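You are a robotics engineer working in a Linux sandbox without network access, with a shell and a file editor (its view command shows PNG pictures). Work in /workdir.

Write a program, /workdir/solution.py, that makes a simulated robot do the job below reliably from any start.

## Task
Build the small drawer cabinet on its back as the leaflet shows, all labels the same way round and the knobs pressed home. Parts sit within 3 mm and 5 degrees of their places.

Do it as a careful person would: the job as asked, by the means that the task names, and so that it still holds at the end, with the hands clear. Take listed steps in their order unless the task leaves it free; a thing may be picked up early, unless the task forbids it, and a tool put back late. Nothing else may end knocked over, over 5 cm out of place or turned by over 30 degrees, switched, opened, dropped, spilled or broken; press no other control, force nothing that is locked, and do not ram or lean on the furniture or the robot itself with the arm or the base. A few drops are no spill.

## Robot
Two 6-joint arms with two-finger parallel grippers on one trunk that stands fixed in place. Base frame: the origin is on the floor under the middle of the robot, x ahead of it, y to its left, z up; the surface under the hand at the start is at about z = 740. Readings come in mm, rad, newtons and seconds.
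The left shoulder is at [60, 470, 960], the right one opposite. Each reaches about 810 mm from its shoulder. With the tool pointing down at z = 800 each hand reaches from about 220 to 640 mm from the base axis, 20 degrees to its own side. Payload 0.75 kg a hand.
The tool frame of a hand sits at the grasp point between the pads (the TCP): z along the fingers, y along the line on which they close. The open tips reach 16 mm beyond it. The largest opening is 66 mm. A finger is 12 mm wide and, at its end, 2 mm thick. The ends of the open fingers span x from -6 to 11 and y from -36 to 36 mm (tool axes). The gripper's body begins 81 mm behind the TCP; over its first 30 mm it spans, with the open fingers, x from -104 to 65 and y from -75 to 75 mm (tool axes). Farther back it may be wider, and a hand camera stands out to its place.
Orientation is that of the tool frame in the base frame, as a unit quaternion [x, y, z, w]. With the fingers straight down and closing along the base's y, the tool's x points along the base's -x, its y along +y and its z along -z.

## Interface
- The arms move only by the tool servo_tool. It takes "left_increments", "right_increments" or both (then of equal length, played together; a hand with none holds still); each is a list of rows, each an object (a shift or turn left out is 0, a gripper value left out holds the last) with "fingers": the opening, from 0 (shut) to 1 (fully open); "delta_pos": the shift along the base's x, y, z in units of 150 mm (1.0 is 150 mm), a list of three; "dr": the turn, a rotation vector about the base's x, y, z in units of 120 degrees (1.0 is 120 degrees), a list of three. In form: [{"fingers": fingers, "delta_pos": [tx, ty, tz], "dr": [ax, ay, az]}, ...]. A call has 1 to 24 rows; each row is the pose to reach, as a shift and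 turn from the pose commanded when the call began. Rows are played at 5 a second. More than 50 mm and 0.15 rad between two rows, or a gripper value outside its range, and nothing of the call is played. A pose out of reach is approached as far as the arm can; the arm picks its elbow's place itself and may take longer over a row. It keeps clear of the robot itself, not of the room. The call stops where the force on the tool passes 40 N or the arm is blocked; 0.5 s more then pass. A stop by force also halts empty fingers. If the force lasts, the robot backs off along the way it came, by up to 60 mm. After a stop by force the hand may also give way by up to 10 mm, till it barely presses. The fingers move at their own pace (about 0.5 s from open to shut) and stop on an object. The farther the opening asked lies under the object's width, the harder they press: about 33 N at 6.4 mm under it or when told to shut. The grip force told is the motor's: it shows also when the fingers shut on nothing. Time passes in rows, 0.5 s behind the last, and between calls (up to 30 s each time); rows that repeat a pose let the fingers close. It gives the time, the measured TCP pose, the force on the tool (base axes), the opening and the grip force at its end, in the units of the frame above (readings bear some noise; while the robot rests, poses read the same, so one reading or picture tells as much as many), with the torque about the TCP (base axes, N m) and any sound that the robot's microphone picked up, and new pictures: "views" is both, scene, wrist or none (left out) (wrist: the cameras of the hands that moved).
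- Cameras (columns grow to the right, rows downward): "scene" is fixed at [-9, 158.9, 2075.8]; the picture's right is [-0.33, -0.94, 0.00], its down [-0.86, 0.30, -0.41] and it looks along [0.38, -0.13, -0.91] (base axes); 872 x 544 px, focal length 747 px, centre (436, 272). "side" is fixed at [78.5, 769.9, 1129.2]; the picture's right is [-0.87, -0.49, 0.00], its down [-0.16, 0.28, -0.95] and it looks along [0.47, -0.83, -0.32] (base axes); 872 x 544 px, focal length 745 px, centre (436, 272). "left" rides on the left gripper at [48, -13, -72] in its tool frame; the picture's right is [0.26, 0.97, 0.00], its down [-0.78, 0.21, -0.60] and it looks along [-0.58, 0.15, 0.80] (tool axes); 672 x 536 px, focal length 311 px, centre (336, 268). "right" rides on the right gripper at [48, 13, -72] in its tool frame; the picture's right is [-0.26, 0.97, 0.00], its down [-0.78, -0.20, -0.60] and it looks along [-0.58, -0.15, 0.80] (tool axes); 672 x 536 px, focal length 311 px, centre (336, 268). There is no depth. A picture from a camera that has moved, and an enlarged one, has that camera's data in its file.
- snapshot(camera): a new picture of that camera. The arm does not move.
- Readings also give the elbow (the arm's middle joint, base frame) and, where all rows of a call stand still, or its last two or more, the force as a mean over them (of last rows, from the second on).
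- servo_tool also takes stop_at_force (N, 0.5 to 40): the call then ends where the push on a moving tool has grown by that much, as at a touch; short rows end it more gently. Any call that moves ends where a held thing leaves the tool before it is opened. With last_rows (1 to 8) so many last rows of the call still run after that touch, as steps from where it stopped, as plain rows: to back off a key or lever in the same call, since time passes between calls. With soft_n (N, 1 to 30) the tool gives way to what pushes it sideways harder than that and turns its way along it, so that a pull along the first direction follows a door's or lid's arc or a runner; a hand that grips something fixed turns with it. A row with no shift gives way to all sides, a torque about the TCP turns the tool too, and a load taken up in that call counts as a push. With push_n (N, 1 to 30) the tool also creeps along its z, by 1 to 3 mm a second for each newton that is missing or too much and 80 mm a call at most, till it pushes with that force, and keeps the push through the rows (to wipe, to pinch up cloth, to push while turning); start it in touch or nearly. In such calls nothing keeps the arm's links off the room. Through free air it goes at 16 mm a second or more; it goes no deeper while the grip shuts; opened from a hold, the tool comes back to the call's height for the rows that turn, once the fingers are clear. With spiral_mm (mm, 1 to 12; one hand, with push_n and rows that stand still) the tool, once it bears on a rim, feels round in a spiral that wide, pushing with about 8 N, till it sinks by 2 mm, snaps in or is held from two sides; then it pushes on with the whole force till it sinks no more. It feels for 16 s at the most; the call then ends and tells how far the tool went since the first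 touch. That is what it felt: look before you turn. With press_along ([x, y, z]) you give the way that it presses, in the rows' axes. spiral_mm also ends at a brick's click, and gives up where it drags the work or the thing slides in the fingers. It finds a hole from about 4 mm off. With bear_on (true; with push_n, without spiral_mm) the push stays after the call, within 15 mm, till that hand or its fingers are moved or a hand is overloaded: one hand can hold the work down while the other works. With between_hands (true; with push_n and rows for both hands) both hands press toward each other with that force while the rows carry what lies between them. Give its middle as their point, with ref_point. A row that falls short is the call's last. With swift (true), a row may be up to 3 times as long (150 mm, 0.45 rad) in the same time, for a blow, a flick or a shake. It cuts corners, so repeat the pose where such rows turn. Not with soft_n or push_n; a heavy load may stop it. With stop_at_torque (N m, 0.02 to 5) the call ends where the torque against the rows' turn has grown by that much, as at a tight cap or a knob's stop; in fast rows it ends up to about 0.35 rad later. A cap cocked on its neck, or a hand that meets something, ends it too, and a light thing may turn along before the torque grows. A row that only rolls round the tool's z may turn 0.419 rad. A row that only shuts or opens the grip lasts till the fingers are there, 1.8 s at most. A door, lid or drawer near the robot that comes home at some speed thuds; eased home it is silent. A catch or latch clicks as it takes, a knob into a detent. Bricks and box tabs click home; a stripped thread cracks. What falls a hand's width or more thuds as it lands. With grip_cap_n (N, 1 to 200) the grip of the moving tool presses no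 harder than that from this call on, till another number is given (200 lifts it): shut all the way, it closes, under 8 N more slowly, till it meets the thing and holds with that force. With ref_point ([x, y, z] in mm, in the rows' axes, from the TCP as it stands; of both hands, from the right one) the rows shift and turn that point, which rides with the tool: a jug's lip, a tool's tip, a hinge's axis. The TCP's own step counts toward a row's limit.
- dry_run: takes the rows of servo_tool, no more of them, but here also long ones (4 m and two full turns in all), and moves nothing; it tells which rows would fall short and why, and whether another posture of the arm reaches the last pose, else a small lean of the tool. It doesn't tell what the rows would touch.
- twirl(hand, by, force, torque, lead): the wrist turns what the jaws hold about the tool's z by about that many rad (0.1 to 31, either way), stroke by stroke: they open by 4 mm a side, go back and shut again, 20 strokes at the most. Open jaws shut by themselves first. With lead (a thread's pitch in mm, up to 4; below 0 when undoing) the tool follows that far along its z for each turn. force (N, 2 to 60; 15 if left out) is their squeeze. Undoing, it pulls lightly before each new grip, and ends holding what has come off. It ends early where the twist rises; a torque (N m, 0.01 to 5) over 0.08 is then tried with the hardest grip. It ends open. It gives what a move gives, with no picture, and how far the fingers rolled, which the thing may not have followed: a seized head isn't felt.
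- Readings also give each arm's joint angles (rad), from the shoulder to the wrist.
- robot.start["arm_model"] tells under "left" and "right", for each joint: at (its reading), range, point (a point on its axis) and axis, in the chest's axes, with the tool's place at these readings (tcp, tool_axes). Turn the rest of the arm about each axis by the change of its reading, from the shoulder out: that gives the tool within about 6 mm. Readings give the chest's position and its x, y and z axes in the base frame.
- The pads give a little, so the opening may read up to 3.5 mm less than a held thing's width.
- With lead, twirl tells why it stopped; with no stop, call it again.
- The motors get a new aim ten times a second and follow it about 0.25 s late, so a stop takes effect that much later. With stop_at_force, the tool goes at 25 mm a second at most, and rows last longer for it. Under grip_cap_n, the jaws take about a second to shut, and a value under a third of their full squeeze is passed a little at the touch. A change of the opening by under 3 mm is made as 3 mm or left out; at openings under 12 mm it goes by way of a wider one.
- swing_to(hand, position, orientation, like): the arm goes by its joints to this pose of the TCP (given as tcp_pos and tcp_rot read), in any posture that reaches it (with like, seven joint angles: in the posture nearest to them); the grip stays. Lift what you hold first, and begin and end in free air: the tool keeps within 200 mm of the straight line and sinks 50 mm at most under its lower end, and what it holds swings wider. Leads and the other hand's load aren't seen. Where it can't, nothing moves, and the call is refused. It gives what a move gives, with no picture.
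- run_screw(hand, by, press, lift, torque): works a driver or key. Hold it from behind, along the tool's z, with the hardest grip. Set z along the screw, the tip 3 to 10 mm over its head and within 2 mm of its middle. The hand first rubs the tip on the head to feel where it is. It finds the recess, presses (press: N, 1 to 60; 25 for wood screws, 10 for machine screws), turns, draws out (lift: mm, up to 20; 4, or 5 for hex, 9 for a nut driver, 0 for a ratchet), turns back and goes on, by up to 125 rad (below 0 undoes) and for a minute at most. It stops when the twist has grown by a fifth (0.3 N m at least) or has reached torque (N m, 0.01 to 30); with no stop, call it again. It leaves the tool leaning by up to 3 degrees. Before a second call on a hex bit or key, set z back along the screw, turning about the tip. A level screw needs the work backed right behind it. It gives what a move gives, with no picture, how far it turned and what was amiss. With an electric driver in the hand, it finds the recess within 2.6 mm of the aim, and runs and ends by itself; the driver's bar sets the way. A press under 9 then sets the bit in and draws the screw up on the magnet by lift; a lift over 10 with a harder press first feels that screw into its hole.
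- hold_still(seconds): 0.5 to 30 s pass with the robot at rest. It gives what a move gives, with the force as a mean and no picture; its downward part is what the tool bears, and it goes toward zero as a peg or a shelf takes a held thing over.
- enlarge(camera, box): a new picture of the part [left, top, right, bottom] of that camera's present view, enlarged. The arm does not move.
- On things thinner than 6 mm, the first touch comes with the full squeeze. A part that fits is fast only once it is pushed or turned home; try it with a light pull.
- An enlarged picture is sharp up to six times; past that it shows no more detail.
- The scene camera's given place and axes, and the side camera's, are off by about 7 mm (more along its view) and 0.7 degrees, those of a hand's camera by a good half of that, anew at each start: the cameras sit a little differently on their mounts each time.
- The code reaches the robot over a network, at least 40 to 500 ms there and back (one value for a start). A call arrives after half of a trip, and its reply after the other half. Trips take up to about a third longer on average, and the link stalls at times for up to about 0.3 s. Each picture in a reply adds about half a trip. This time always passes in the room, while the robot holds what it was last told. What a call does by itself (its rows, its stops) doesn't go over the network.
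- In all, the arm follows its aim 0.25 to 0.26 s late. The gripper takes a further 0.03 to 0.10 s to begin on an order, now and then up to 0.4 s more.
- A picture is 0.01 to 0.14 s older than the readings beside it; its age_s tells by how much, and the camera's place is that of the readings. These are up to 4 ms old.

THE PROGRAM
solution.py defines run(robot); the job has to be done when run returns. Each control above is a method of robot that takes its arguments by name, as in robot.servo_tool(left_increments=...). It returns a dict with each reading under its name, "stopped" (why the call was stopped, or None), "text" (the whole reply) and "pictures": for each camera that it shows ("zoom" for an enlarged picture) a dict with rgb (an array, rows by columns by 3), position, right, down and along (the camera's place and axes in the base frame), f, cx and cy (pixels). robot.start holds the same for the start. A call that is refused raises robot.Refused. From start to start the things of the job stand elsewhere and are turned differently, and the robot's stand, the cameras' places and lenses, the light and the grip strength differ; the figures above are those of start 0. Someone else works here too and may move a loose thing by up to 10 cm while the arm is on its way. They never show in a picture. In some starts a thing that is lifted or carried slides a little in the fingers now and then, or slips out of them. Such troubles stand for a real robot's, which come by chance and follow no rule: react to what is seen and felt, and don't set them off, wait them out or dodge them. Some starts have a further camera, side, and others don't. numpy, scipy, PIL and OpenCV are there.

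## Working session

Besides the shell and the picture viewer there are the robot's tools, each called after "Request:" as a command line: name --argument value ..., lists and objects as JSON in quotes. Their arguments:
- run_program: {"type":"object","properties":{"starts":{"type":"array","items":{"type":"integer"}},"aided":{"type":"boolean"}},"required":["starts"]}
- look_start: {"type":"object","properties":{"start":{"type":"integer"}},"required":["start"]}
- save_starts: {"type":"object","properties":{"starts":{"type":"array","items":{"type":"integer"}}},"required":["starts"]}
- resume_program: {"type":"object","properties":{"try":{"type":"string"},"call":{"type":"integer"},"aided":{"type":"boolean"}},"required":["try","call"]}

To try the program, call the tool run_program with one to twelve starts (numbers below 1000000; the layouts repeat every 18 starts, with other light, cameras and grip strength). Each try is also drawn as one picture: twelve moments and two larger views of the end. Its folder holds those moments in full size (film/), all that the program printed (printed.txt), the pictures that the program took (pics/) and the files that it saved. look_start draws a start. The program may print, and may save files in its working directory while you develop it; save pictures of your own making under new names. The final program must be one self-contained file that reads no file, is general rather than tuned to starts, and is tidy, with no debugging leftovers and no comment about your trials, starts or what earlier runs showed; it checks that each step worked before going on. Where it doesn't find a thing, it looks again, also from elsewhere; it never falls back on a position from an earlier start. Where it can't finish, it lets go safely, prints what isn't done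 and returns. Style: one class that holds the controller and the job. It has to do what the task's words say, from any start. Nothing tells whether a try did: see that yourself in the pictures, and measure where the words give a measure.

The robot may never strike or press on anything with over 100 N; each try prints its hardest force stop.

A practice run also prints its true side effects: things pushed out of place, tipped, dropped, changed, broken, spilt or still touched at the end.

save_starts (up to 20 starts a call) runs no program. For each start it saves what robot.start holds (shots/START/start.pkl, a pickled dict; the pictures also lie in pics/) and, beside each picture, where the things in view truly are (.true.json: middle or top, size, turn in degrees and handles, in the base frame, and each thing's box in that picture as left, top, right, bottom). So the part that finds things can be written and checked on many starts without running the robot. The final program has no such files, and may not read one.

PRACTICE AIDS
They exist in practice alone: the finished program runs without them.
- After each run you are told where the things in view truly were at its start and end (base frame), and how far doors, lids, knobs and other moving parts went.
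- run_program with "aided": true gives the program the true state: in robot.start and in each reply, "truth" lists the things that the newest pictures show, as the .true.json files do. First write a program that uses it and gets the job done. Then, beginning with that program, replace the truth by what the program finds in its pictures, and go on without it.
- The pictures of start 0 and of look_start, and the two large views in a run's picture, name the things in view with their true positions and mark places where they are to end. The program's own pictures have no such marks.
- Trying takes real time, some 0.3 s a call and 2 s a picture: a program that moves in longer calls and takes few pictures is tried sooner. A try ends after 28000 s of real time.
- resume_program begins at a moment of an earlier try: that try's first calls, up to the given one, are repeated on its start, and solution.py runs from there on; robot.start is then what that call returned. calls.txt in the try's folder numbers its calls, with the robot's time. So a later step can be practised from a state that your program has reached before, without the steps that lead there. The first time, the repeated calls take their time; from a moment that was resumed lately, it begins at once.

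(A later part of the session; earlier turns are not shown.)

```bash
cd /workdir && ls && wc -l p/*.py && cat p/b_kit.py
```

```text
__pycache__
an1.py
an10.py
an11.py
an12.py
an13.py
an14.py
an15.py
an1b.py
an2.py
an3.py
an4.py
an5.py
an6.py
an7.py
an8.py
an9.py
dev0.py
devkit.py
kin0.py
lib.py
lib0.py
mk.sh
mont.py
p
pics
rows.pkl
runs
shots
solution.py
start0
t
tr.py
v
vis0.py
vis1.py
x
   138 p/a_geom.py
   348 p/b_kit.py
   316 p/c_arm.py
   240 p/d_see.py
   384 p/e_find.py
   366 p/f_hand.py
   428 p/g_job.py
     3 p/z_run.py
  2223 total
# ---------------------------------------------------------------------------- the kit
# A part's frame has its origin in the middle of its underside and x along its length.

TABLE = 740.0
BOARD_TOP, GROOVE_FLOOR, CARCASS_TOP = 12.0, 4.0, 100.0
GROOVE_X, HOUSINGS = 95.5, (-81.0, -27.0, 27.0, 81.0)
RACK_FLOOR, RACK_SLOTS = 8.0, 36.0 * np.arange(-3, 4)
TRAY_TOP, TRAY_HOLES = 12.0, np.array([(-128, y, 12.0) for y in range(-100, 101, 50)])
# A knob from its peg's tip upward, in round slices: bottom, top, radius.
KNOB_SLICES = np.array([(0, 6, 3.6), (6, 7.3, 6.4), (7.3, 13, 5.1), (13, 15, 7.2), (15, 22.3, 9), (22.3, 24, 8)])
KNOB_PROFILE = np.array([(0, 3.4), (0.7, 3.95), (5.99, 3.95), (6, 6.45), (11.4, 5.1), (15.2, 9), (21.4, 9), (23.1, 8), (24, 5.1)])
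NO_SIDE = np.zeros(3)


def outline(x0, x1, y0, y1, z, bright=1):
    """The edges of a level rectangle, each with the side on which the picture is brighter."""
    return [((x0, y0, z), (x1, y0, z), bright * Y), ((x0, y1, z), (x1, y1, z), -bright * Y),
            ((x0, y0, z), (x0, y1, z), bright * X), ((x1, y0, z), (x1, y1, z), -bright * X)]


def posts(xs, ys, z0, z1):
    return [((x, y, z0), (x, y, z1), NO_SIDE) for x in xs for y in ys]


def make_shape(kind, size, edges, solid=None, marks=(), step=3.0):
    """A part's hull, the boxes that hide things, points along its edges, and telling bright-dark pairs."""
    hull = boxes((-size[0] / 2, size[0] / 2, -size[1] / 2, size[1] / 2, 0, size[2]))
    rows = []
    for a, b, bright in edges:
        a, b = np.array(a, float), np.array(b, float)
        count = max(1, int(norm(b - a) / step))
        rows += [(a + (b - a) * (k + 0.5) / count, (b - a) / norm(b - a), bright) for k in range(count)]
    points, along, bright = np.swapaxes(rows, 0, 1)
    return Record(kind=kind, size=np.array(size, float), hull=hull, points=points, along=along, bright=bright,
                  solid=grown(hull if solid is None else boxes(*solid), -0.12),
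                  marks=np.array(marks or [(NO_SIDE, NO_SIDE)], float))


def corners(shape, T, scale=1):
    """The corners of a part's hull at these poses; every second one is a top corner."""
    return apply(T @ shape.hull[0], CUBE * scale)


def board_shape():
    edges = outline(-111, 111, -99, 99, BOARD_TOP)
    for x in (-GROOVE_X, GROOVE_X):
        edges += outline(x - 4.8, x + 4.8, -89.3, 89.3, BOARD_TOP, -1)
    return make_shape("board", (222, 198, BOARD_TOP), edges, step=4.0)


def side_shape():
    """The housings face +y."""
    ends = [-89] + [x + d for x in HOUSINGS for d in (-3.3, 3.3)] + [89]
    front, _, *short = outline(-89, 89, -4.5, 4.5, 96)
    edges = [front] + short + posts((-89, 89), (-4.5, 4.5), 0, 96) + outline(-89, 89, -4.5, 4.5, 0, 0)[:2]
    solid = [(-89, 89, -4.5, 1.5, 0, 96)]
    for x0, x1 in zip(ends[::2], ends[1::2]):
        solid.append((x0, x1, -4.5, 4.5, 0, 96))
        edges.append(((x0, 4.5, 96), (x1, 4.5, 96), -Y))
    for x in HOUSINGS:
        back, _, *cheeks = outline(x - 3.3, x + 3.3, 1.5, 4.5, 96, -1)
        edges += [back] + cheeks + posts((x - 3.3, x + 3.3), (4.5,), 0, 96)
    marks = [((x + s * 5.6, 3, 96), (x + s, 3, 96)) for x in HOUSINGS for s in (-1, 1)]
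    return make_shape("side", (178, 9, 96), edges, solid, marks)


def panel_shape(kind, length, slot=None, marks=()):
    a = length / 2
    edges = posts((-a, a), (-3, 3), 0, 88) + outline(-a, a, -3, 3, 0, 0)[:2]
    if slot is None:
        return make_shape(kind, (length, 6, 88), edges + outline(-a, a, -3, 3, 88))
    edges += posts((-3.3, 3.3), (-3, 3), *slot) + outline(-3.3, 3.3, -3, 3, 44, 0)[:2]
    for x0, x1 in [(-a, -3.3), (3.3, a)] if slot[1] == 88 else [(-a, a)]:
        edges += outline(x0, x1, -3, 3, 88)
    solid = [(-a, -3.3, -3, 3, 0, 88), (3.3, a, -3, 3, 0, 88), (-a, a, -3, 3, 44 - slot[0], 88 - slot[0])]
    return make_shape(kind, (length, 6, 88), edges, solid, marks)


def ring(radius, z, bright, count=12):
    """The edges of a level circle; bright is 1 where its inside is the brighter side."""
    rim = apply(turn(Z, np.arange(count + 1) * 360 / count), X)[:, 0] * radius / np.cos(np.pi / count)
    return [(a + z * Z, b + z * Z, -bright * (a + b)) for a, b in zip(rim, rim[1:])]


def drawer_shape(length):
    """It stands on its back with the coloured front on top; the label lies toward -y, the open side toward +y."""
    a = length / 2
    edges = (outline(-a, a, -23.5, 23.5, 88, 0) + outline(-a, a, -23.5, 23.5, 82, 0) + outline(-a, a, -23.5, 21.5, 0, 0)
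             + posts((-a, a), (-23.5, 21.5), 0, 82) + outline(-22, 22, -20.5, -11.5, 88) + ring(4, 88, 0)
             + posts((4 - a, a - 4), (21.5,), 5, 82) + outline(4 - a, a - 4, 0, 21.5, 5, 0)[1:2])
    solid = [(-a, a, -23.5, 23.5, 82, 88), (-a, a, -23.5, -19.5, 0, 88), (-a, a, -23.5, 21.5, 0, 5),
             (-a, 4 - a, -23.5, 21.5, 0, 88), (a - 4, a, -23.5, 21.5, 0, 88)]
    shape = make_shape("drawer", (length, 47, 88), edges, solid)
    xs, ys, zs = np.linspace(8 - a, a - 8, int(a / 6)), (-15, -5, 5, 15), range(12, 80, 12)
    shape.painted = np.vstack([np.transpose(g) for g in (
        grid(xs, ys[1:], (82, 88)), grid(xs, (-23.5, 23.5), 85), grid((-a, a), ys, 85))])
    shape.bare = np.vstack([np.transpose(g) for g in (
        grid(xs, (-23.5, -19.5), zs), grid(xs, ys, (0, 5)), grid((-a, 4 - a, a - 4, a), ys, zs))])
    return shape


def knob_shape():
    """It stands on the tip of its peg. Its edges depend on the view."""
    solid = [(-r * a, r * a, -r * b, r * b, low, high) for low, high, r in ((0.7, 6, 3.9), (6, 15, 5), (15.2, 21.4, 9))
             for a, b in ((0.92, 0.38), (0.7, 0.7), (0.38, 0.92))]
    return make_shape("knob", (18, 18, 24), ring(9, 20, 0), solid)


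def knob_outline(eye):
    """The points of a knob that lie on its outline as seen from this place in its frame."""
    z, angle = grid(np.union1d(KNOB_PROFILE[:, 0], np.arange(0, 24, 0.8)), np.arange(0, 360, 4) + heading(eye))
    outward = apply(turn(Z, angle), X)[:, 0]
    points = outward * np.interp(z, *KNOB_PROFILE.T)[:, None] + z[:, None] * Z
    rays, steps = (points - eye) / norm(points - eye)[:, None], np.arange(-5, 5.1, 0.25)
    lines = points[:, None] + rays[:, None] * (steps * abs(steps))[:, None]
    grazing = np.nonzero((np.interp(lines[..., 2], *KNOB_PROFILE.T, 0, 0) - norm(lines[..., :2])).max(1) < 0.015)[0]
    some = grazing[np.unique(np.cross(rays[grazing], eye) // 0.6, axis=0, return_index=True)[1]]
    return Record(points=points[some], along=np.cross(Z, outward[some]), bright=0 * outward[some])


def knob_resting(degrees):
    """The pose of a knob whose head rests over the origin, its axis so many degrees from upright."""
    T = turn(Y, degrees) @ shift(z=-18)
    return shift(z=-apply(T, KNOB_PROFILE @ (Z, X))[..., 2].min(-1)) @ T


BOARD, SIDE = board_shape(), side_shape()
PLAIN = panel_shape("plain panel", 187)
SLOTTED = panel_shape("slotted panel", 187, (44, 88),
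                      [((s * 7, y, 88), (s * 1.5, y, 88)) for s in (-1, 1) for y in (-1, 1)])
UPRIGHT = panel_shape("upright", 101, (0, 44),
                      [((s * 45, 0, 88), (s * x, 0, 88)) for s in (-1, 1) for x in (56, 65, 75, 85)])
RACK = make_shape("rack", (200, 250, 30), outline(-100, 100, -125, 125, RACK_FLOOR, 0),
                  [(-100, 100, -125, 125, 0, RACK_FLOOR), (-45, 45, -125, 125, 0, 30)])
TRAY = make_shape("tray", (300, 250, TRAY_TOP), outline(-150, 150, -125, 125, TRAY_TOP, 0), step=5.0)
LEAFLET = make_shape("leaflet", (4, 420, 297), posts((0,), (-210, 210), 0, 297) + outline(0, 1, -210, 210, 0, 0)[2:3])
DRAWER, WIDE_DRAWER = drawer_shape(87), drawer_shape(181)
FRONT = make_shape("label and hole", (1, 1, 1), outline(-22, 22, -20.2, -11.2, 88.35, 0) + ring(4.27, 88, -1, 40), step=1.0)
KNOB = knob_shape()
CABINET = boxes((-111, 111, -99, 99, 0, CARCASS_TOP + 18))
FRONTS = boxes((-100, 100, -89, 89, CARCASS_TOP, CARCASS_TOP + 18))
OVER_CABINET = boxes((-115, 115, -105, 105, 0, CARCASS_TOP + 90))
KNOB_RESTS = knob_resting(np.array([73, 90, 105, 120, 135, 180]))
KNOB_LYING = KNOB_RESTS[0]
# The drawers as the leaflet places them: name, shape, x and y on the board.
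DRAWERS = [("wide", WIDE_DRAWER, 0, -54), ("green", DRAWER, -47, 0), ("blue", DRAWER, 47, 0),
           ("red", DRAWER, -47, 54), ("yellow", DRAWER, 47, 54)]
# Colours, counted from the table's: ranges of log red/green, log blue/green and log green.
TINTS = {"table": [(-0.12, 0.1, -0.13, 0.1, -1.2, 0.6)],
         "wide": [(0.06, 0.23, 0.07, 0.32, -0.4, 9), (0.06, 0.36, 0.02, 0.32, 0.25, 9)],
         "green": [(-9, -0.1, -9, -0.08, -9, 9)],
         "blue": [(-9, 0.1, 0.34, 9, -9, 9)],
         "red": [(0.75, 9, -0.3, 0.3, -9, 9)],
         "yellow": [(0.15, 0.6, -9, -0.34, 0.12, 9), (0.15, 0.7, -9, -0.9, -9, 9)],
         "tray": [(0.3, 0.75, -0.45, 0.02, -1.5, 0.05)],
         "knob": [(0.18, 0.55, -0.35, 0.1, -9, 9)],
         "paper": [(0.12, 0.36, -0.03, 0.2, 0.15, 9)]}


# ---------------------------------------------------------------------------- the robot

JOINTS = [0, 1, 3, 4, 5, 6]
# What each joint lags by (rad): a fixed part, and a part for each mm that the wrist is held out.
SAG = np.array([(0, 3.1, -8, 0, -1, 0), (0, -0.0475, 0, 0, 0, 0)]) * 1e-3
FRICTION = np.array([(2.2, 0, 5.8, 2, 2.4, 2), (0, 0.029, 0, 0, 0, 0)]) * 1e-3
STIFFNESS = np.array([43, 265, 227, 10, 37, 10]) * 1e3  # N mm for each rad of lag
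OFFSET_SPREAD = (0.015, 0.012, 0.012, 0.04, 0.025, 0.045)  # how far the joints may be off their readings, rad
TIP, TIP_HALF, FULL_OPENING = 16.0, np.array([4.5, 3.0]), 66.0
PALM = boxes((-19, 21, -76, 76, -96, -70), (-36, 34, -76, 76, -99, -93), (-39, 26, -23, 23, -132, -86),
             (-114, -39, -23, 23, -139, -92), (20, 68, -28, 28, -95, -68), (-36, 36, -36, 36, -215, -130))
# A finger in slices: x0, x1, how far its inner and outer faces stand from the opening, z0, z1.
FINGER = np.array([(-3.5, 9.5, 0, 4.5, 10, 16), (-7, 12, 0.5, 7.5, 4, 10), (-10, 14, 1, 11, -4, 4),
                   (-13, 18, 2, 16, -14, -4), (-19, 23, 3, 21, -28, -14), (-26, 31, 4, 27, -70, -28)])
ROBOT_BODY = boxes((-200, 180, -640, 640, 700, 835), (-60, 150, 380, 560, 835, 910),
                   (-60, 150, -560, -380, 835, 910), (-200, 60, -120, 120, 835, 1700))
WALL = boxes((-400, 1000, -800, -605, 700, 1700))  # the table's right end stands at a wall


def fingertip_shape():
    """The outline of the fully open fingertips, as a hand's camera sees it."""
    edges = []
    for mirror in (1, 1, 1), (1, -1, 1):
        a, b, c, d, e = np.array([(11.5, 42.85, 0), (8.26, 36, 16.1), (8.26, 32.8, 16.1), (-1.2, 32.8, 16.1),
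                                  (-7.16, 34.45, 0)]) * mirror
        edges += [(a, b, X), (c, d, -Y * mirror), (d, e, -Y * mirror)]
    return make_shape("fingertips", (1, 1, 1), edges, step=1.0)


FINGERTIPS = fingertip_shape()
PINCH, APPROACH, RETREAT = 12.0, 55.0, 40.0  # how far beyond the TCP the fingers pinch, and how far back a grip begins and ends


def pinches(xs, leans, heights, width, opening, near=35, tolerance=1.5, sink=0.0, cants=(0,)):
    """Tool poses that close across a part's y from above and lean along its length: as they take it, and as they hold it.

    The hand settles within the tolerance when it is near, and then goes lower than the pose by the sink.
    It may come canted crosswise by some degrees; the part then tips into line as the fingers shut.
    """
    x, lean, half_turn, height, cant = grid(xs, leans, (0, 180), heights, cants)
    holds = shift(x, 0, height) @ turn(Y, lean) @ turn(Z, half_turn) @ turn(X, 180) @ shift(-3.5, 0, -PINCH)
    return Record(holds=holds, takes=shift(z=height) @ turn(X, cant) @ shift(z=-height) @ holds,
                  width=width, opening=opening, near=near, tolerance=tolerance, sink=sink,
                  cost=(x / 70) ** 2 + (lean / 55) ** 2 + abs(cant) / 6 + (height - height[0]) / 12,
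                  few=(x * lean >= 0) & np.isin(abs(x), (0, max(xs))) & np.isin(abs(lean), (0, 15, 25, 35, 45))
                  & (height == height[0]))


def reframed(grips, *frames, costs=0, alike=False):
    """The same grips in each of these frames. A part that is alike in all of them is held the same way."""
    frames = np.reshape(frames, (-1, 1, 4, 4))
    holds = np.broadcast_to(np.eye(4), frames.shape) @ grips.holds if alike else frames @ grips.holds
    return Record(**{**vars(grips), "holds": holds.reshape(-1, 4, 4), "takes": (frames @ grips.takes).reshape(-1, 4, 4),
                     "cost": (np.broadcast_to(costs, len(frames))[:, None] + grips.cost).ravel()})


def chosen(grips, some):
    return Record(**{**vars(grips), "holds": grips.holds[some], "takes": grips.takes[some], "cost": grips.cost[some]})


# The board is held by a rim beside a groove. Where the hand lacks room, it leans over the board.
BOARD_GRIPS = [reframed(pinches(range(-70, 71, 10), (-25, -15, 0, 15, 25), 0, 10.7, 17.5, 12, 0.7),
                        turn(Z, np.array([90, -90])) @ shift(0, 105.2, BOARD_TOP - 0.5 - lean / 20) @ turn(X, lean))
               for lean in (0, 8, 14)]
STANDING_KNOB_GRIPS = reframed(pinches([0], (-30, -15, 0, 15, 30), 19, 18, 32, 30, 0.7),
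                               turn(Z, np.arange(0, 180, 30)), alike=True)
LYING_KNOB_GRIPS = pinches([0], (-27, -35, -43), 19.5, 18, 30, 30, 0.7, sink=1.0)


def knob_carrying_grips(T):
    """For a knob that lies so: across its head, squarely or askew, and if it lies flat also end to end."""
    level = inv(knob_resting(tilt(T)))
    head = pinches((0, 2), range(-60, 46, 15), 9, 18, 27, 30, 0.7, sink=2.0)
    ends = pinches((0, -3, 3), range(-30, 31, 10), 9, 24, 34, 30, 0.7, sink=5.0)
    return [reframed(head, level @ turn(Z, np.array([-25, 0, 25])), costs=(1, 0, 1)),
            reframed(ends, level @ flat(-5.7, 0, 0, 90), costs=0.5)][:1 + int(tilt(T) < 95)]


def drawer_carrying_grips(shape):
    """Across the front or the back, through the open side round an end wall, and canted across the front."""
    a, wall = shape.size[0] / 2, pose(np.column_stack([Z, X, Y]), 44 * Z)
    return [reframed(pinches((15 - a, 0, a - 15), range(-60, 61, 10), 82, 47, 64), np.eye(4), shift(z=88) @ turn(Y, 180)),
            reframed(pinches((-20, -10, 0), range(-60, 61, 10), 4, 4, 22), shift(2 - a) @ wall, shift(a - 2) @ wall),
            pinches((20 - a, 0, a - 20), range(-30, 31, 15), 81, 47, 65, cants=(-14, 14))]


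# ---------------------------------------------------------------------------- the leaflet's steps
# The fits are tighter than the arms are exact. So a part goes in with one bottom corner first, is pressed
# lightly against the walls at that corner, and only then is set straight.

def leaning(corner, steps):
    """Poses of a part, counted from its place, that lead with one bottom corner.

    A step holds how far the part dips toward that corner lengthwise and crosswise (degrees), the corner's
    shift outward, lengthwise and crosswise, and upward (mm), and its push outward and downward (N).
    The crosswise dip turns about the height given with the corner.
    """
    (sx, sy), (pitch, roll, x, y, z) = np.sign(corner[:2]), np.transpose(steps)[:5]
    end, flank = shift(corner[0]), shift(0, *corner[1:])
    return shift(sx * x, sy * y, z) @ flank @ turn(X, -sy * roll) @ inv(flank) @ end @ turn(Y, sx * pitch) @ inv(end)


def askew(signs, steps):
    """Poses of a panel, counted from its place, from the crosswise shifts of both ends, and lengthwise and up."""
    (sx, sy), (a, b, x, z) = signs, np.transpose(steps)
    return flat(sx * x, sy * (a + b) / 2, z, sx * sy * np.degrees(np.arcsin((a - b) / PLAIN.size[0])))


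def corner_place(name, shape, grips, homes, steps, corner=None, signs=((1, 1), (1, -1), (-1, 1), (-1, -1)), costs=0.0):
    leads = np.c_[signs, np.ones(len(signs))] * (corner or shape.size * (0.5, 0.5, 0))
    ways = [Record(home=home, corner=lead, poses=home @ leaning(lead, steps)) for home in homes for lead in leads]
    return Record(name=name, shape=shape, grips=grips, ways=ways, costs=costs, steps=np.array(steps),
                  leeway=np.full(len(steps), 6.0))


def side_place(sign):
    steps = [(4, 14, -5, -4, 20, 0, 0, 0), (4, 14, -5, -4, 4, 0, 0, 0), (4, 14, 0, 0, 3, 0.6, 0.6, 0.3),
             (4, 0, 0, 0, 0, 0.7, 0.4, 0.3), (0, 0, 0, 0, -1, 0.5, 0, 0.7), (0, 0, 0, 0, -1, 0, 0, 1.2)]
    return corner_place("side", SIDE, pinches(range(-40, 41, 10), range(-45, 46, 5), (72, 82), 9, 24, 40),
                        [flat(sign * GROOVE_X, 0, GROOVE_FLOOR, sign * 90)], steps)


def panel_place(shape, y):
    """A panel goes down askew between the sides, then swings straight so that its ends latch into the housings."""
    ahead = 3 if abs(y) > 50 else 20
    steps = [(ahead, ahead - 64, 0, 100), (ahead, ahead - 64, 0, 74), (3, -42, 3, 74), (-1, -42, 3, 74), (0, -8, 0, 74),
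             (0, 5, 0, 74), (0, -5, 0, 74), (5, 0, 0, 74), (-5, 0, 0, 74), (0, 0, 0, 74), (0, 0, 0, -1.5)]
    homes = [(flat(0, y, BOARD_TOP, angle), np.sign(y) * sign) for angle, sign in ((0, 1), (180, -1))]
    ways = [Record(home=home, poses=home @ askew((end, sign), steps)) for home, sign in homes for end in (1, -1)]
    xs = [x for x in range(-40, 41, 10) if shape is PLAIN or abs(x) > 15]
    return Record(name=shape.kind, shape=shape, grips=pinches(xs, range(-45, 46, 5), (64, 74), 6, 20, 40), ways=ways, costs=0.0)


def upright_place():
    steps = [(10, 10, -5, -3, 100, 0, 0, 0), (10, 10, -5, -3, 84, 0, 0, 0), (10, 10, -0.2, -3, 84, 0.7, 0, 0),
             (8, 10, -1.2, -3, 76, 0.5, 0, 1), (4, 10, -0.5, -3, 74, 0.3, 0, 1), (0, 10, 0, -3, 66, 0, 0, 0),
             (0, 10, 0, -3, 50, 0, 0, 0), (0, 10, 0, -3, 43.4, 0, 0, 0), (0, 10, 0, 0, 42.5, 0, 0.8, 1),
             (0, 5, 0, 0, 41, 0, 0.8, 1), (0, 0, 0, 0, 36, 0, 0.3, 1), (0, 0, 0, 0, -1, 0, 0, 0.5)]
    return corner_place("upright", UPRIGHT, pinches(range(-35, 36, 5), range(-45, 46, 5), (64, 74), 6, 20, 40),
                        [flat(0, HOUSINGS[2], BOARD_TOP, angle) for angle in (90, -90)], steps, (50.5, 3, 44))


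def drawer_place(colour, shape, x, y):
    """The fingers stay above the carcass: the drawer slides down the last bit by itself."""
    dip = np.degrees(np.arcsin(12 / shape.size[0]))
    steps = [(dip, 14, -5, -4, 100, 0, 0, 0), (dip, 14, -5, -4, 82, 0, 0, 0), (dip, 14, 0, -4, 82, 0.7, 0, 0),
             (0, 14, 0, -4, 82, 0.7, 0, 0), (0, 14, 0, 0, 82, 0.2, 0.7, 0), (0, 0, 0, 0, 81, 0, 0.7, 0.3),
             (0, 0, 0, 0, 70, 0, 0.3, 0.5), (0, 0, 0, 0, 14.5, 0, 0.5, 0)]
    return corner_place(colour + " drawer", shape, pinches(range(-20, 21, 10), range(-35, 36, 5), 82, 47, 62),
                        [shift(x, y, BOARD_TOP)], steps, signs=((1, -1), (-1, -1)), costs=(0.5 * (x > 0), 0.5 * (x < 0)))


def knob_place(colour, x, y):
    """A knob dips only toward a finger: any other way, it would roll between the pads."""
    steps = [(0, 25, 0, -1.8, 17, 0, 0, 0), (0, 25, 0, -1.8, 3.5, 0, 0, 0), (0, 25, 0, -1.4, 3.5, 0, 0, 1.2),
             (0, 25, 0, 0, 3, 0, 0.55, 1.4), (0, 10, 0, 0, 3, 0, 0.35, 1.2), (0, 0, 0, 0, 2, 0, 0, 1.2),
             (0, 0, 0, 0, -1, 0, 0, 1.0)]
    homes = flat(x, y, BOARD_TOP + 82, np.arange(0, 360, 15))
    place = corner_place("knob", KNOB, STANDING_KNOB_GRIPS, homes, steps, (0, 3.5, 0), [(0, 1)])
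    place.drawer, place.leeway[5] = colour + " drawer", 2.3
    return place


CARCASS = ([side_place(1), side_place(-1)] + [panel_place(PLAIN, HOUSINGS[k]) for k in (0, 3, 1)]
           + [panel_place(SLOTTED, HOUSINGS[2]), upright_place()])
CELLS = [drawer_place(*row) for row in DRAWERS]
HOLES = [knob_place(colour, x, y) for colour, _, x, y in DRAWERS]

# Where the right hand's camera looks for drawers and knobs, first and then further, and where they are sought.
TRAY_SIDE = [(340, -120), (350, -300), (480, -420), (500, -290), (640, -320), (570, -180)]
WHOLE_TABLE = [(340, -480), (620, -480), (450, -150), (330, 0), (560, -40), (680, -230)]
LOOSE_AREA = (200, 780, -590, 200)

# Rounds of an edge fit: search width (px), number of guesses, their spread, shrinking tolerances (px).
FINE = [(4, 1, 0.0, (2, 1.5, 1.5)), (4, 1, 0.0, (1.5, 1.5))]
NEAR = [(12, 40, 0.7, (5, 4, 3, 2, 2))] + FINE
WIDE = [(40, 150, 1.0, (12, 8, 6, 4, 3, 3)), (10, 30, 0.2, (4, 3, 2, 2))] + FINE


def freedom(mm, rad, up=None, tilt=None):
    """How far a pose may be off: three shifts and three turns in its own axes."""
    tilt = rad if tilt is None else tilt
    return np.array([mm, mm, mm if up is None else up, tilt, tilt, rad], float)


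class Setback(Exception):
    """A step did not work out."""
```

```bash
cd /workdir && cat p/f_hand.py
```

```text
    # ------------------------------------------------------------------------ taking hold

    def access(self, arm, thing, grips, poses=None, gone=(), more=NO_BOXES):
        """For each grip, the arm's ease and the hand's room in taking the thing up, where it is or at these poses."""
        tools = grips.takes
        starts = (self.world(thing) if poses is None else poses[:, None]) @ tools
        back, others = shift(z=-APPROACH), np.concatenate([self.obstacles(skip=[thing, *gone]), more])
        qs = self.angles(arm, np.array([starts, starts @ back, shift(z=0 if thing is self.board else 40) @ starts]))
        ease, hand = self.ease_along(arm, np.moveaxis(qs, 0, -2)), self.hand_boxes(grips.opening)
        own = np.minimum(gap(tools[:, None] @ (PALM if thing is self.board else hand), thing.shape.solid),
                         gap((tools @ back)[:, None] @ self.hand_boxes(FULL_OPENING), thing.shape.hull) - 2)
        room = np.where(ease > 0, own, 0)
        for boxes_of in (lambda some: self.arm_boxes(arm, qs[0][some], grips.opening),
                         lambda some: (starts[some] @ shift(z=-25))[:, None] @ hand,
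                         lambda some: grown(self.arm_boxes(arm, qs[1][some], FULL_OPENING), 2)):
            some = room > 1.5
            if some.any():
                room[some] = np.minimum(room[some], gap(boxes_of(some), others, 8.0))
        return np.where(room > 1.5, ease, -1), room

    def plan_grip(self, arm, thing, grips, ways, costs=0.0):
        """The best grip for taking the thing through one of these lists of poses, or None."""
        ease, room = np.ones((2, 1)) if thing is arm.held else self.access(arm, thing, grips)
        usable, others = np.nonzero(ease > 0)[0], self.obstacles(skip=[thing])
        if not len(usable) or not len(ways):
            return None

        def postures(ways, grip_poses):
            tools = ways @ grip_poses
            return self.angles(arm, np.concatenate([tools, tools[..., -1:, :, :] @ shift(z=-RETREAT)], -3))
        ways = np.asarray(ways)
        ease = np.minimum(ease[usable], np.transpose([self.ease_along(arm, postures(ways, T)) for T in grips.holds[usable]]))
        merit = (np.where(ease > 0, 2 * np.minimum(ease, 0.6) + 0.3 * ease, -np.inf) - np.reshape(costs, (-1, 1))
                 + 0.1 * room[usable] - grips.cost[usable])
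        best = Record(merit=-np.inf)
        for batch in np.array_split(np.argsort(-merit, None), merit.size // 40 + 1)[:150]:
            w, g = np.unravel_index(batch, merit.shape)
            if merit[w[0], g[0]] <= best.merit:
                break
            qs = postures(ways[w], grips.holds[usable[g], None])
            hands = np.concatenate([self.arm_boxes(arm, qs[:, :-1], grips.width), self.arm_boxes(arm, qs[:, -2:], grips.opening)], 1)
            room = gap(hands.reshape(len(w), -1, 4, 4), others, 8.0)
            values = np.where(room > 1.5, merit[w, g] + 0.1 * (room - 8), -np.inf)
            k = values.argmax()
            if values[k] > best.merit:
                best = Record(**vars(grips), arm=arm, thing=thing, hold=grips.holds[usable[g[k]]],
                              take=grips.takes[usable[g[k]]], way=w[k], merit=values[k], ease=ease[w[k], g[k]])
        return best if best.merit > -np.inf else None

    @staticmethod
    def as_held(arm):
        """The one grip that the hand has on its load."""
        T = inv(arm.held.local)[None]
        return Record(holds=T, takes=T, cost=np.zeros(1), width=arm.grip.width, opening=arm.grip.opening)

    @staticmethod
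    def best_of(plans):
        return max((plan for plan in plans if plan), key=lambda plan: plan.merit, default=None)

    def refit(self, arm, thing):
        """Corrects a loose thing's pose from the hand that is about to take it. Tells whether it is there."""
        before = thing.local
        if thing.shape is KNOB and tilt(before) < 8:
            view = self.shoot(arm)
            thing.local, thing.match = self.fit_knob([view], [self.paleness(view, thing)], before)
        else:
            view = self.shoot(arm, corners(KNOB, before, 2) if thing.shape is KNOB else None)
            self.best_fit([view], thing, [(before, freedom(3, 0.01, 2, 0.005), NEAR),
                                          (before, freedom(6, 0.02, 2, 0.005), WIDE)], 0.75)
        if thing.match < 0.6:
            thing.local = before
        return thing.match >= 0.6

    def take(self, grip):
        arm, thing, self.last_grip = grip.arm, grip.thing, grip
        arm.fingers, grip.origin = FULL_OPENING, thing.local
        self.travel(arm, self.angles(arm, self.world(thing) @ grip.take @ shift(z=-APPROACH)))
        if not self.refit(arm, thing):
            raise Setback(f"the {thing.name} is not where it was")
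        grip.origin, T = thing.local, thing.local @ grip.take
        near = T @ shift(z=-grip.near)
        self.glide(arm, near, fingers=grip.opening)
        self.settle(arm, near, tolerance=grip.tolerance)
        self.glide(arm, shift(z=-grip.sink) @ T, stride=4, free=False)
        if norm(at(arm.tool.local) - at(T)) > 4 + grip.sink:
            raise Setback(f"the fingers do not get round the {thing.name}")
        miss = twist(untwist(inv(arm.tool.local) @ T) * (1, 0, 1, 0, 1, 0))
        arm.grip = grip
        self.set_fingers(arm, 0)
        if not self.grips_it(arm):
            raise Setback(f"the fingers missed the {thing.name}")
        arm.held, thing.parent, thing.local = thing, arm.tool, miss @ inv(grip.hold)

    @staticmethod
    def grips_it(arm):
        return max(arm.grip.width - 4.5, 1.5) < arm.opening < arm.grip.width + 3

    def carry(self, arm, *poses, **options):
        """Moves the held thing along straight lines through these poses."""
        return self.glide(arm, *(T @ inv(arm.held.local) for T in poses), **options)

    def displace(self, arm, vector, **options):
        """Shifts the tool by this much, or as far as the arm reaches."""
        poses = pose(place=np.linspace(0, vector, 9)) @ arm.tool.local
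        ease = self.ease(arm, self.angles(arm, poses))
        reached = np.cumprod(ease > min(ease[0] - 0.02, -0.1)).sum()
        self.glide(arm, poses[reached - 1], **options)

    def lift(self, arm, height, **options):
        self.displace(arm, height * Z, **options)

    def lift_clear(self, arm, height, **options):
        """Lifts the load by this much, and further while it is still among other things."""
        self.lift(arm, height, **options)
        for _ in range(3):
            if gap(self.world(arm.held) @ arm.held.shape.hull[None], self.obstacles(arm))[0] < 2:
                self.lift(arm, 25, **options)

    def draw_back(self, arm, **options):
        self.displace(arm, -RETREAT * arm.tool.local[:3, 2], **options)

    def let_go(self, arm, parent=None):
        self.attach(arm.held, parent)
        arm.held = None
        self.set_fingers(arm, arm.grip.opening - 1)
        self.draw_back(arm)

    def bring(self, arm, T):
        """Carries the held thing through free air to this pose, arriving from above."""
        goals = self.angles(arm, shift(z=np.array([15, 8, 0])) @ T @ inv(arm.held.local))
        self.travel(arm, next((q for q in goals if self.ease(arm, q) > 0), goals[-1]))
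        self.carry(arm, T, stride=3)

    # ------------------------------------------------------------------------ measuring at the cabinet

    def cabinet(self):
        return [t for t in self.things if self.rides_on(t, self.board) and t.shape is not KNOB]

    def find_cabinet(self, view):
        """Corrects the board's pose from a view, as that hand's camera has it."""
        before = self.board.local
        for rounds, mm in (NEAR, 3), (WIDE, 10):
            self.board.local = before
            self.fit([view], self.cabinet(), [(self.board, freedom(mm, mm / 300, 1, 0.002))], rounds)
            if sum(t.shown * (t.match - 0.6) for t in self.cabinet()) >= 0:
                return
        self.board.local = before
        raise Setback("the cabinet is not where it was")

    def views_of(self, arm, points, count, **options):
        """Views of these points from directions that differ, each placed against the cabinet, and their close-ups."""
        centre, views, close_ups = points.mean(0), [], []

        def cost(qs, cameras):
            ways = (at(cameras) - centre) / norm(at(cameras) - centre)[:, None]
            alike = [ways @ (at(v.local) - centre) / norm(at(v.local) - centre) for v in views]
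            return 0.2 * abs(qs - arm.q).sum(1) + 6 * np.max(alike + [np.full(len(qs), 0.6)], 0)
        for _ in range(count):
            view = self.look(arm, points, azimuths=range(0, 360, 20), cost=cost, **options)
            if view:
                views.append(view)
                close_ups.append(self.shoot(arm, points))
                self.attach(close_ups[-1], view)
                self.fit([view], self.cabinet(), [(view, freedom(3, 0.008))])
        return views, close_ups

    def fit_held(self, views, thing):
        """Corrects the held thing's pose in the fingers, where it may have slid."""
        self.best_fit(views, thing, [(thing.local, freedom(2, 0.012), NEAR),
                                     (thing.local, np.array([6, 1, 6, 0.015, 0.08, 0.015]), WIDE)], 0.85)

    def watch(self, arm, place, way):
        """Measures the held part against the cabinet, and tells the frame that its way counts from."""
        thing, view = arm.held, self.shoot(arm)
        self.find_cabinet(view)
        if thing.shape is KNOB:
            return self.watch_knob(arm, view, self.named(place.drawer))
        if thing.shape.kind == "drawer":
            self.fit_held([view], thing)
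        else:
            self.watch_panel(arm, view, self.board.local @ way.home @ shift(z=9 if thing.shape is SIDE else 89))
        return self.board.local

    def watch_panel(self, arm, view, target):
        """A hand's own camera sees a thin part edge on, so the other hand's camera helps."""
        thing = arm.held
        rim = np.array([(x, y, 0) for x in np.linspace(-1, 1, 7) for y in (-1, 1)]) * (thing.shape.size / 2 + 1.5)
        points = np.concatenate([apply(self.world(thing), np.concatenate([rim, rim + Z * 40])), apply(target, rim)])
        views, close_ups = self.views_of(self.other(arm), points, 2, elevations=(20, 30, 40, 50),
                                         distances=(200, 240, 290), share=0.4)
        self.fit_held(views or [view], thing)
        self.fit(views + close_ups, [thing] + self.cabinet(),
                 [(thing, freedom(2, 0.008))] + [(v, freedom(1, 0.003)) for v in views], FINE)

    def watch_knob(self, arm, view, drawer):
        """Close-ups from both hands' cameras, each placed against the drawer's label and hole, tell where the peg is."""
        knob, front = arm.held, self.node(np.eye(4), drawer, shape=FRONT)
        own = self.shoot(arm, np.vstack([apply(self.world(front), FRONT.points), corners(KNOB, self.world(knob))]))
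        self.fit([view, own], [drawer, front], [(drawer, freedom(1.5, 0.005, 1.5, 0.003))], WIDE)
        points = np.vstack([apply(self.world(knob), CUBE * (7, 7, 4) + 4 * Z), apply(self.world(front), FRONT.points[::12] + Z)])
        _, close_ups = self.views_of(self.other(arm), points, 2, elevations=(25, 35, 45), distances=(150, 190, 240), share=0.6)
        for close_up in close_ups:
            self.fit([close_up], [drawer, front], [(close_up, freedom(1.5, 0.004))], WIDE)
        rolled = knob.local @ shift(z=19) @ turn(Y, np.array([0, 15, -15, 30, -30, 45, -45])) @ shift(z=-19)
        self.best_fit([own] + close_ups, knob, [(T, freedom(2.5, 0.05), WIDE) for T in rolled], 0.75)
        self.fit([own] + close_ups, [knob, front], [(node, freedom(1, 0.003)) for node in [drawer] + close_ups]
                 + [(knob, freedom(1, 0.02))])
        return self.world(drawer) @ inv(drawer.home)

    def misplacement(self, views, thing):
        """Measures a part in the cabinet, and tells how far its top corners are from its place."""
        starts = [(thing.home, np.array([1.5, 1, 3, 0.004, 0.02, 0.006]), NEAR)]
        if thing.shape is not KNOB:
            starts += [(shift(z=z) @ thing.home, np.array([2, 2, 6, 0.03, 0.05, 0.01]), WIDE) for z in (8, 22)]
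        self.best_fit(views, thing, starts, 0.7)
        if thing.match < 0.5:
            return np.inf
        return norm(corners(thing.shape, thing.local) - corners(thing.shape, thing.home))[1::2].max()

    def inspect(self, arm, thing, at_hand=True):
        """How far a part is from its place: as the hand that just left it sees it, and in doubt from two more sides."""
        arm.fingers = FULL_OPENING
        if at_hand:
            self.lift(arm, 40)
            view = self.shoot(arm)
            self.fit([view], [t for t in self.cabinet() if t is not thing], [(view, freedom(3, 0.008))])
            miss = self.misplacement([view], thing)
            if miss < 2.5:
                return miss
            thing.local = thing.home if miss > 30 else thing.local
        top = corners(thing.shape, self.world(thing), (1, 1, 1.05))[1::2]
        views, close_ups = self.views_of(arm, top, 2, elevations=(35, 45, 55), distances=(200, 250), share=0.7)
        return self.misplacement(views + close_ups, thing)

    # ------------------------------------------------------------------------ fitting parts in

    def lower_onto(self, arm, T):
        """Comes down the last bit through free air, exactly over this pose."""
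        T = shift(z=-6) @ T
        self.carry(arm, T, stride=3)
        self.settle(arm, T @ inv(arm.held.local), height=3)

    def lead_in(self, arm, place, way, board):
        """Leads the held part in, corner first. Tells whether it went down all the way."""
        thing, poses, corner = arm.held, board @ way.poses, way.corner
        forces = place.steps[:, 5:] * (*np.sign(corner[:2]), -1) @ (board @ way.home)[:3, :3].T
        aims = self.loaded(arm, poses @ inv(thing.local), apply(poses, corner)[:, 0], forces)
        self.lower_onto(arm, poses[0])
        for T, aim, leeway in zip(poses[1:], aims[1:], place.leeway[1:]):
            self.glide(arm, aim, stride=4 if norm(at(T) - at(self.world(thing))) > 30 else 2, free=False)
            if (apply(self.world(thing), corner) - apply(T, corner))[0, 2] > leeway:
                return False
        miss = at(self.world(thing)) - at(poses[-1])
        return miss[2] < 4.5 and (thing.shape is not KNOB or norm(miss[:2]) < 7)

    def latch_in(self, arm, way, board):
        """Swings the held panel into its housings and lowers it. Tells whether it went down all the way."""
        poses = board @ way.poses
        self.lower_onto(arm, poses[0])
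        for stage, stride in (poses[1:2], 3), (poses[2:5], 2), (poses[5:-1], 0.5), (poses[-1:], 4):
            self.carry(arm, *stage, stride=stride, free=False)
            if (at(self.world(arm.held)) - at(stage[-1]))[2] > 5:
                return False
        return True

    def insert(self, arm, place, chosen_way):
        """Puts the held part into its place. Each try is measured anew, and takes a way that suits the grip as it is."""
        thing, self.snapped, self.botched = arm.held, False, None
        costs = place.costs + 0.7 * (np.arange(len(place.ways)) != chosen_way)
        for attempt in range(6):
            ways = self.board.local @ np.array([way.poses for way in place.ways])
            plan = self.plan_grip(arm, thing, self.as_held(arm), ways, costs)
            chosen_way = plan.way if plan else chosen_way
            way, costs[chosen_way] = place.ways[chosen_way], costs[chosen_way] + 0.3
            self.bring(arm, ways[chosen_way, 0])
            measured = self.watch(arm, place, way)
            if thing.match < 0.5 or self.ease_along(arm, self.angles(arm, measured @ way.poses @ inv(thing.local))) < -0.12:
                continue
            board = measured @ shift(*self.random.normal(size=2) * 0.4 * max(attempt - 1, 0))
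            self.lift(arm, 8, stride=3)
            if self.latch_in(arm, way, board) if "panel" in thing.name else self.lead_in(arm, place, way, board):
                break
            self.lift(arm, (at(board @ way.poses[0]) - at(self.world(thing)))[2], stride=4, free=False)
        else:
            raise Setback(f"the {thing.name} does not go in")
        thing.place, thing.home = place, inv(self.board.local) @ measured @ way.home
        self.let_go(arm, self.board)
        thing.local = thing.home
        self.secure(arm, thing)

    def secure(self, arm, thing, at_hand=True):
        """Sees to it that a part that was let go at its place sits there."""
        if not (self.press_home(thing) if thing.shape is KNOB else self.press_down(arm, thing, at_hand)):
            self.botched = thing.place
            raise Setback(f"the {thing.name} does not sit in its place")
        thing.local = thing.home
        self.done.append(thing.place)

    def poise(self, spot, attempt):
        """Brings shut fingertips over this spot of the cabinet, as flat on as an arm can; a later attempt may take the other.

        Tells the arm, and the tool's pose on the spot.
        """
        point, options = apply(self.board.local, spot)[0], []
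        way, lean, roll = grid(range(0, 360, 30), (0, 3, 6, 10, 15, 22, 30), range(0, 360, 20))
        tools = flat(*point, way) @ turn(Y, lean) @ turn(Z, roll) @ turn(X, 180)
        lowest = np.clip(-tools[:, 2, :2] / 0.2, -1, 1) * TIP_HALF + (3, 0)
        tools = tools @ shift(*-lowest.T, -TIP)
        for arm in self.arms:
            qs = self.angles(arm, shift(z=np.array([[0], [35]])) @ tools)
            bend = abs(self.angles(arm, self.loaded(arm, tools, point, -5 * Z)) - qs[0]).sum(1)
            ease = self.ease_along(arm, np.moveaxis(qs, 0, -2))
            costs = lean / 12 + 5 * bend + 0.05 * abs(qs[0] - arm.q).sum(1) - 2 * np.minimum(ease, 0.3)
            if ease.max() > 0:
                k = np.where(ease > 0, costs, np.inf).argmin()
                options.append((costs[k], arm, tools[k]))
        if not options:
            raise Setback("no hand reaches there to press")
        _, arm, T = sorted(options, key=lambda option: option[0])[attempt // 2 % len(options)]
        arm.fingers = FULL_OPENING
        self.travel(arm, self.angles(arm, shift(z=35) @ T))
        self.find_cabinet(self.shoot(arm))
        T = pose(place=apply(self.board.local, spot)[0] - point) @ T
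        self.set_fingers(arm, 0)
        self.glide(arm, shift(z=9) @ T, stride=3)
        self.settle(arm, shift(z=9) @ T, TIP * Z[None], height=4.5)
        return arm, T

    def press(self, spot, forces, attempt, way_down=0.0):
        """Presses on a spot of the cabinet ever harder, until something snaps in or the fingers slip. Tells the arm."""
        arm, T = self.poise(spot, attempt)
        T, point = shift(z=-way_down) @ T, apply(self.board.local, spot - way_down * Z)[0]
        try:
            for force in forces:
                self.glide(arm, self.loaded(arm, T, point, -force * Z), stride=2 if force < 3 else 3, free=False)
                miss = at(arm.tool.local) - at(T)
                if self.snapped or norm(miss * (1, 1, miss[2] < 0)) > 7:
                    break
        except Setback as setback:
            print(f"In pressing, {setback}.")
        self.glide(arm, shift(z=12) @ arm.tool.local, stride=5, free=False)
        self.lift(arm, 30)
        return arm

    def press_down(self, arm, thing, at_hand):
        """Presses on the higher end of a part that stands proud of its place. Tells whether it sits there."""
        miss, self.snapped = self.inspect(arm, thing, at_hand), False
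        ends = np.outer((-0.3, 0, 0.3), X) * thing.shape.size[0] + (0, 0, thing.shape.size[2])
        for attempt in range(2):
            rises = (apply(thing.local, ends) - apply(thing.home, ends))[:, 2]
            if not 2.8 < miss < 30 or rises.max() < 1.5:
                break
            arm = self.press(apply(thing.local, ends[rises.argmax()])[0], (1, 5, 10), attempt, rises.max())
            thing.local = thing.home
            miss = self.inspect(arm, thing)
        return miss < 3.5

    def press_home(self, knob):
        """Presses on the knob's head until it snaps in. Tells whether it did."""
        for attempt in range(0 if self.snapped else 4):
            arm = self.press(apply(knob.home, 24 * Z)[0], (2, 8, 13, 17, 21, 25, 29, 33), attempt)
            if self.snapped or self.inspect(arm, knob) > 5:
                break
            knob.local = knob.home
        return self.snapped
```

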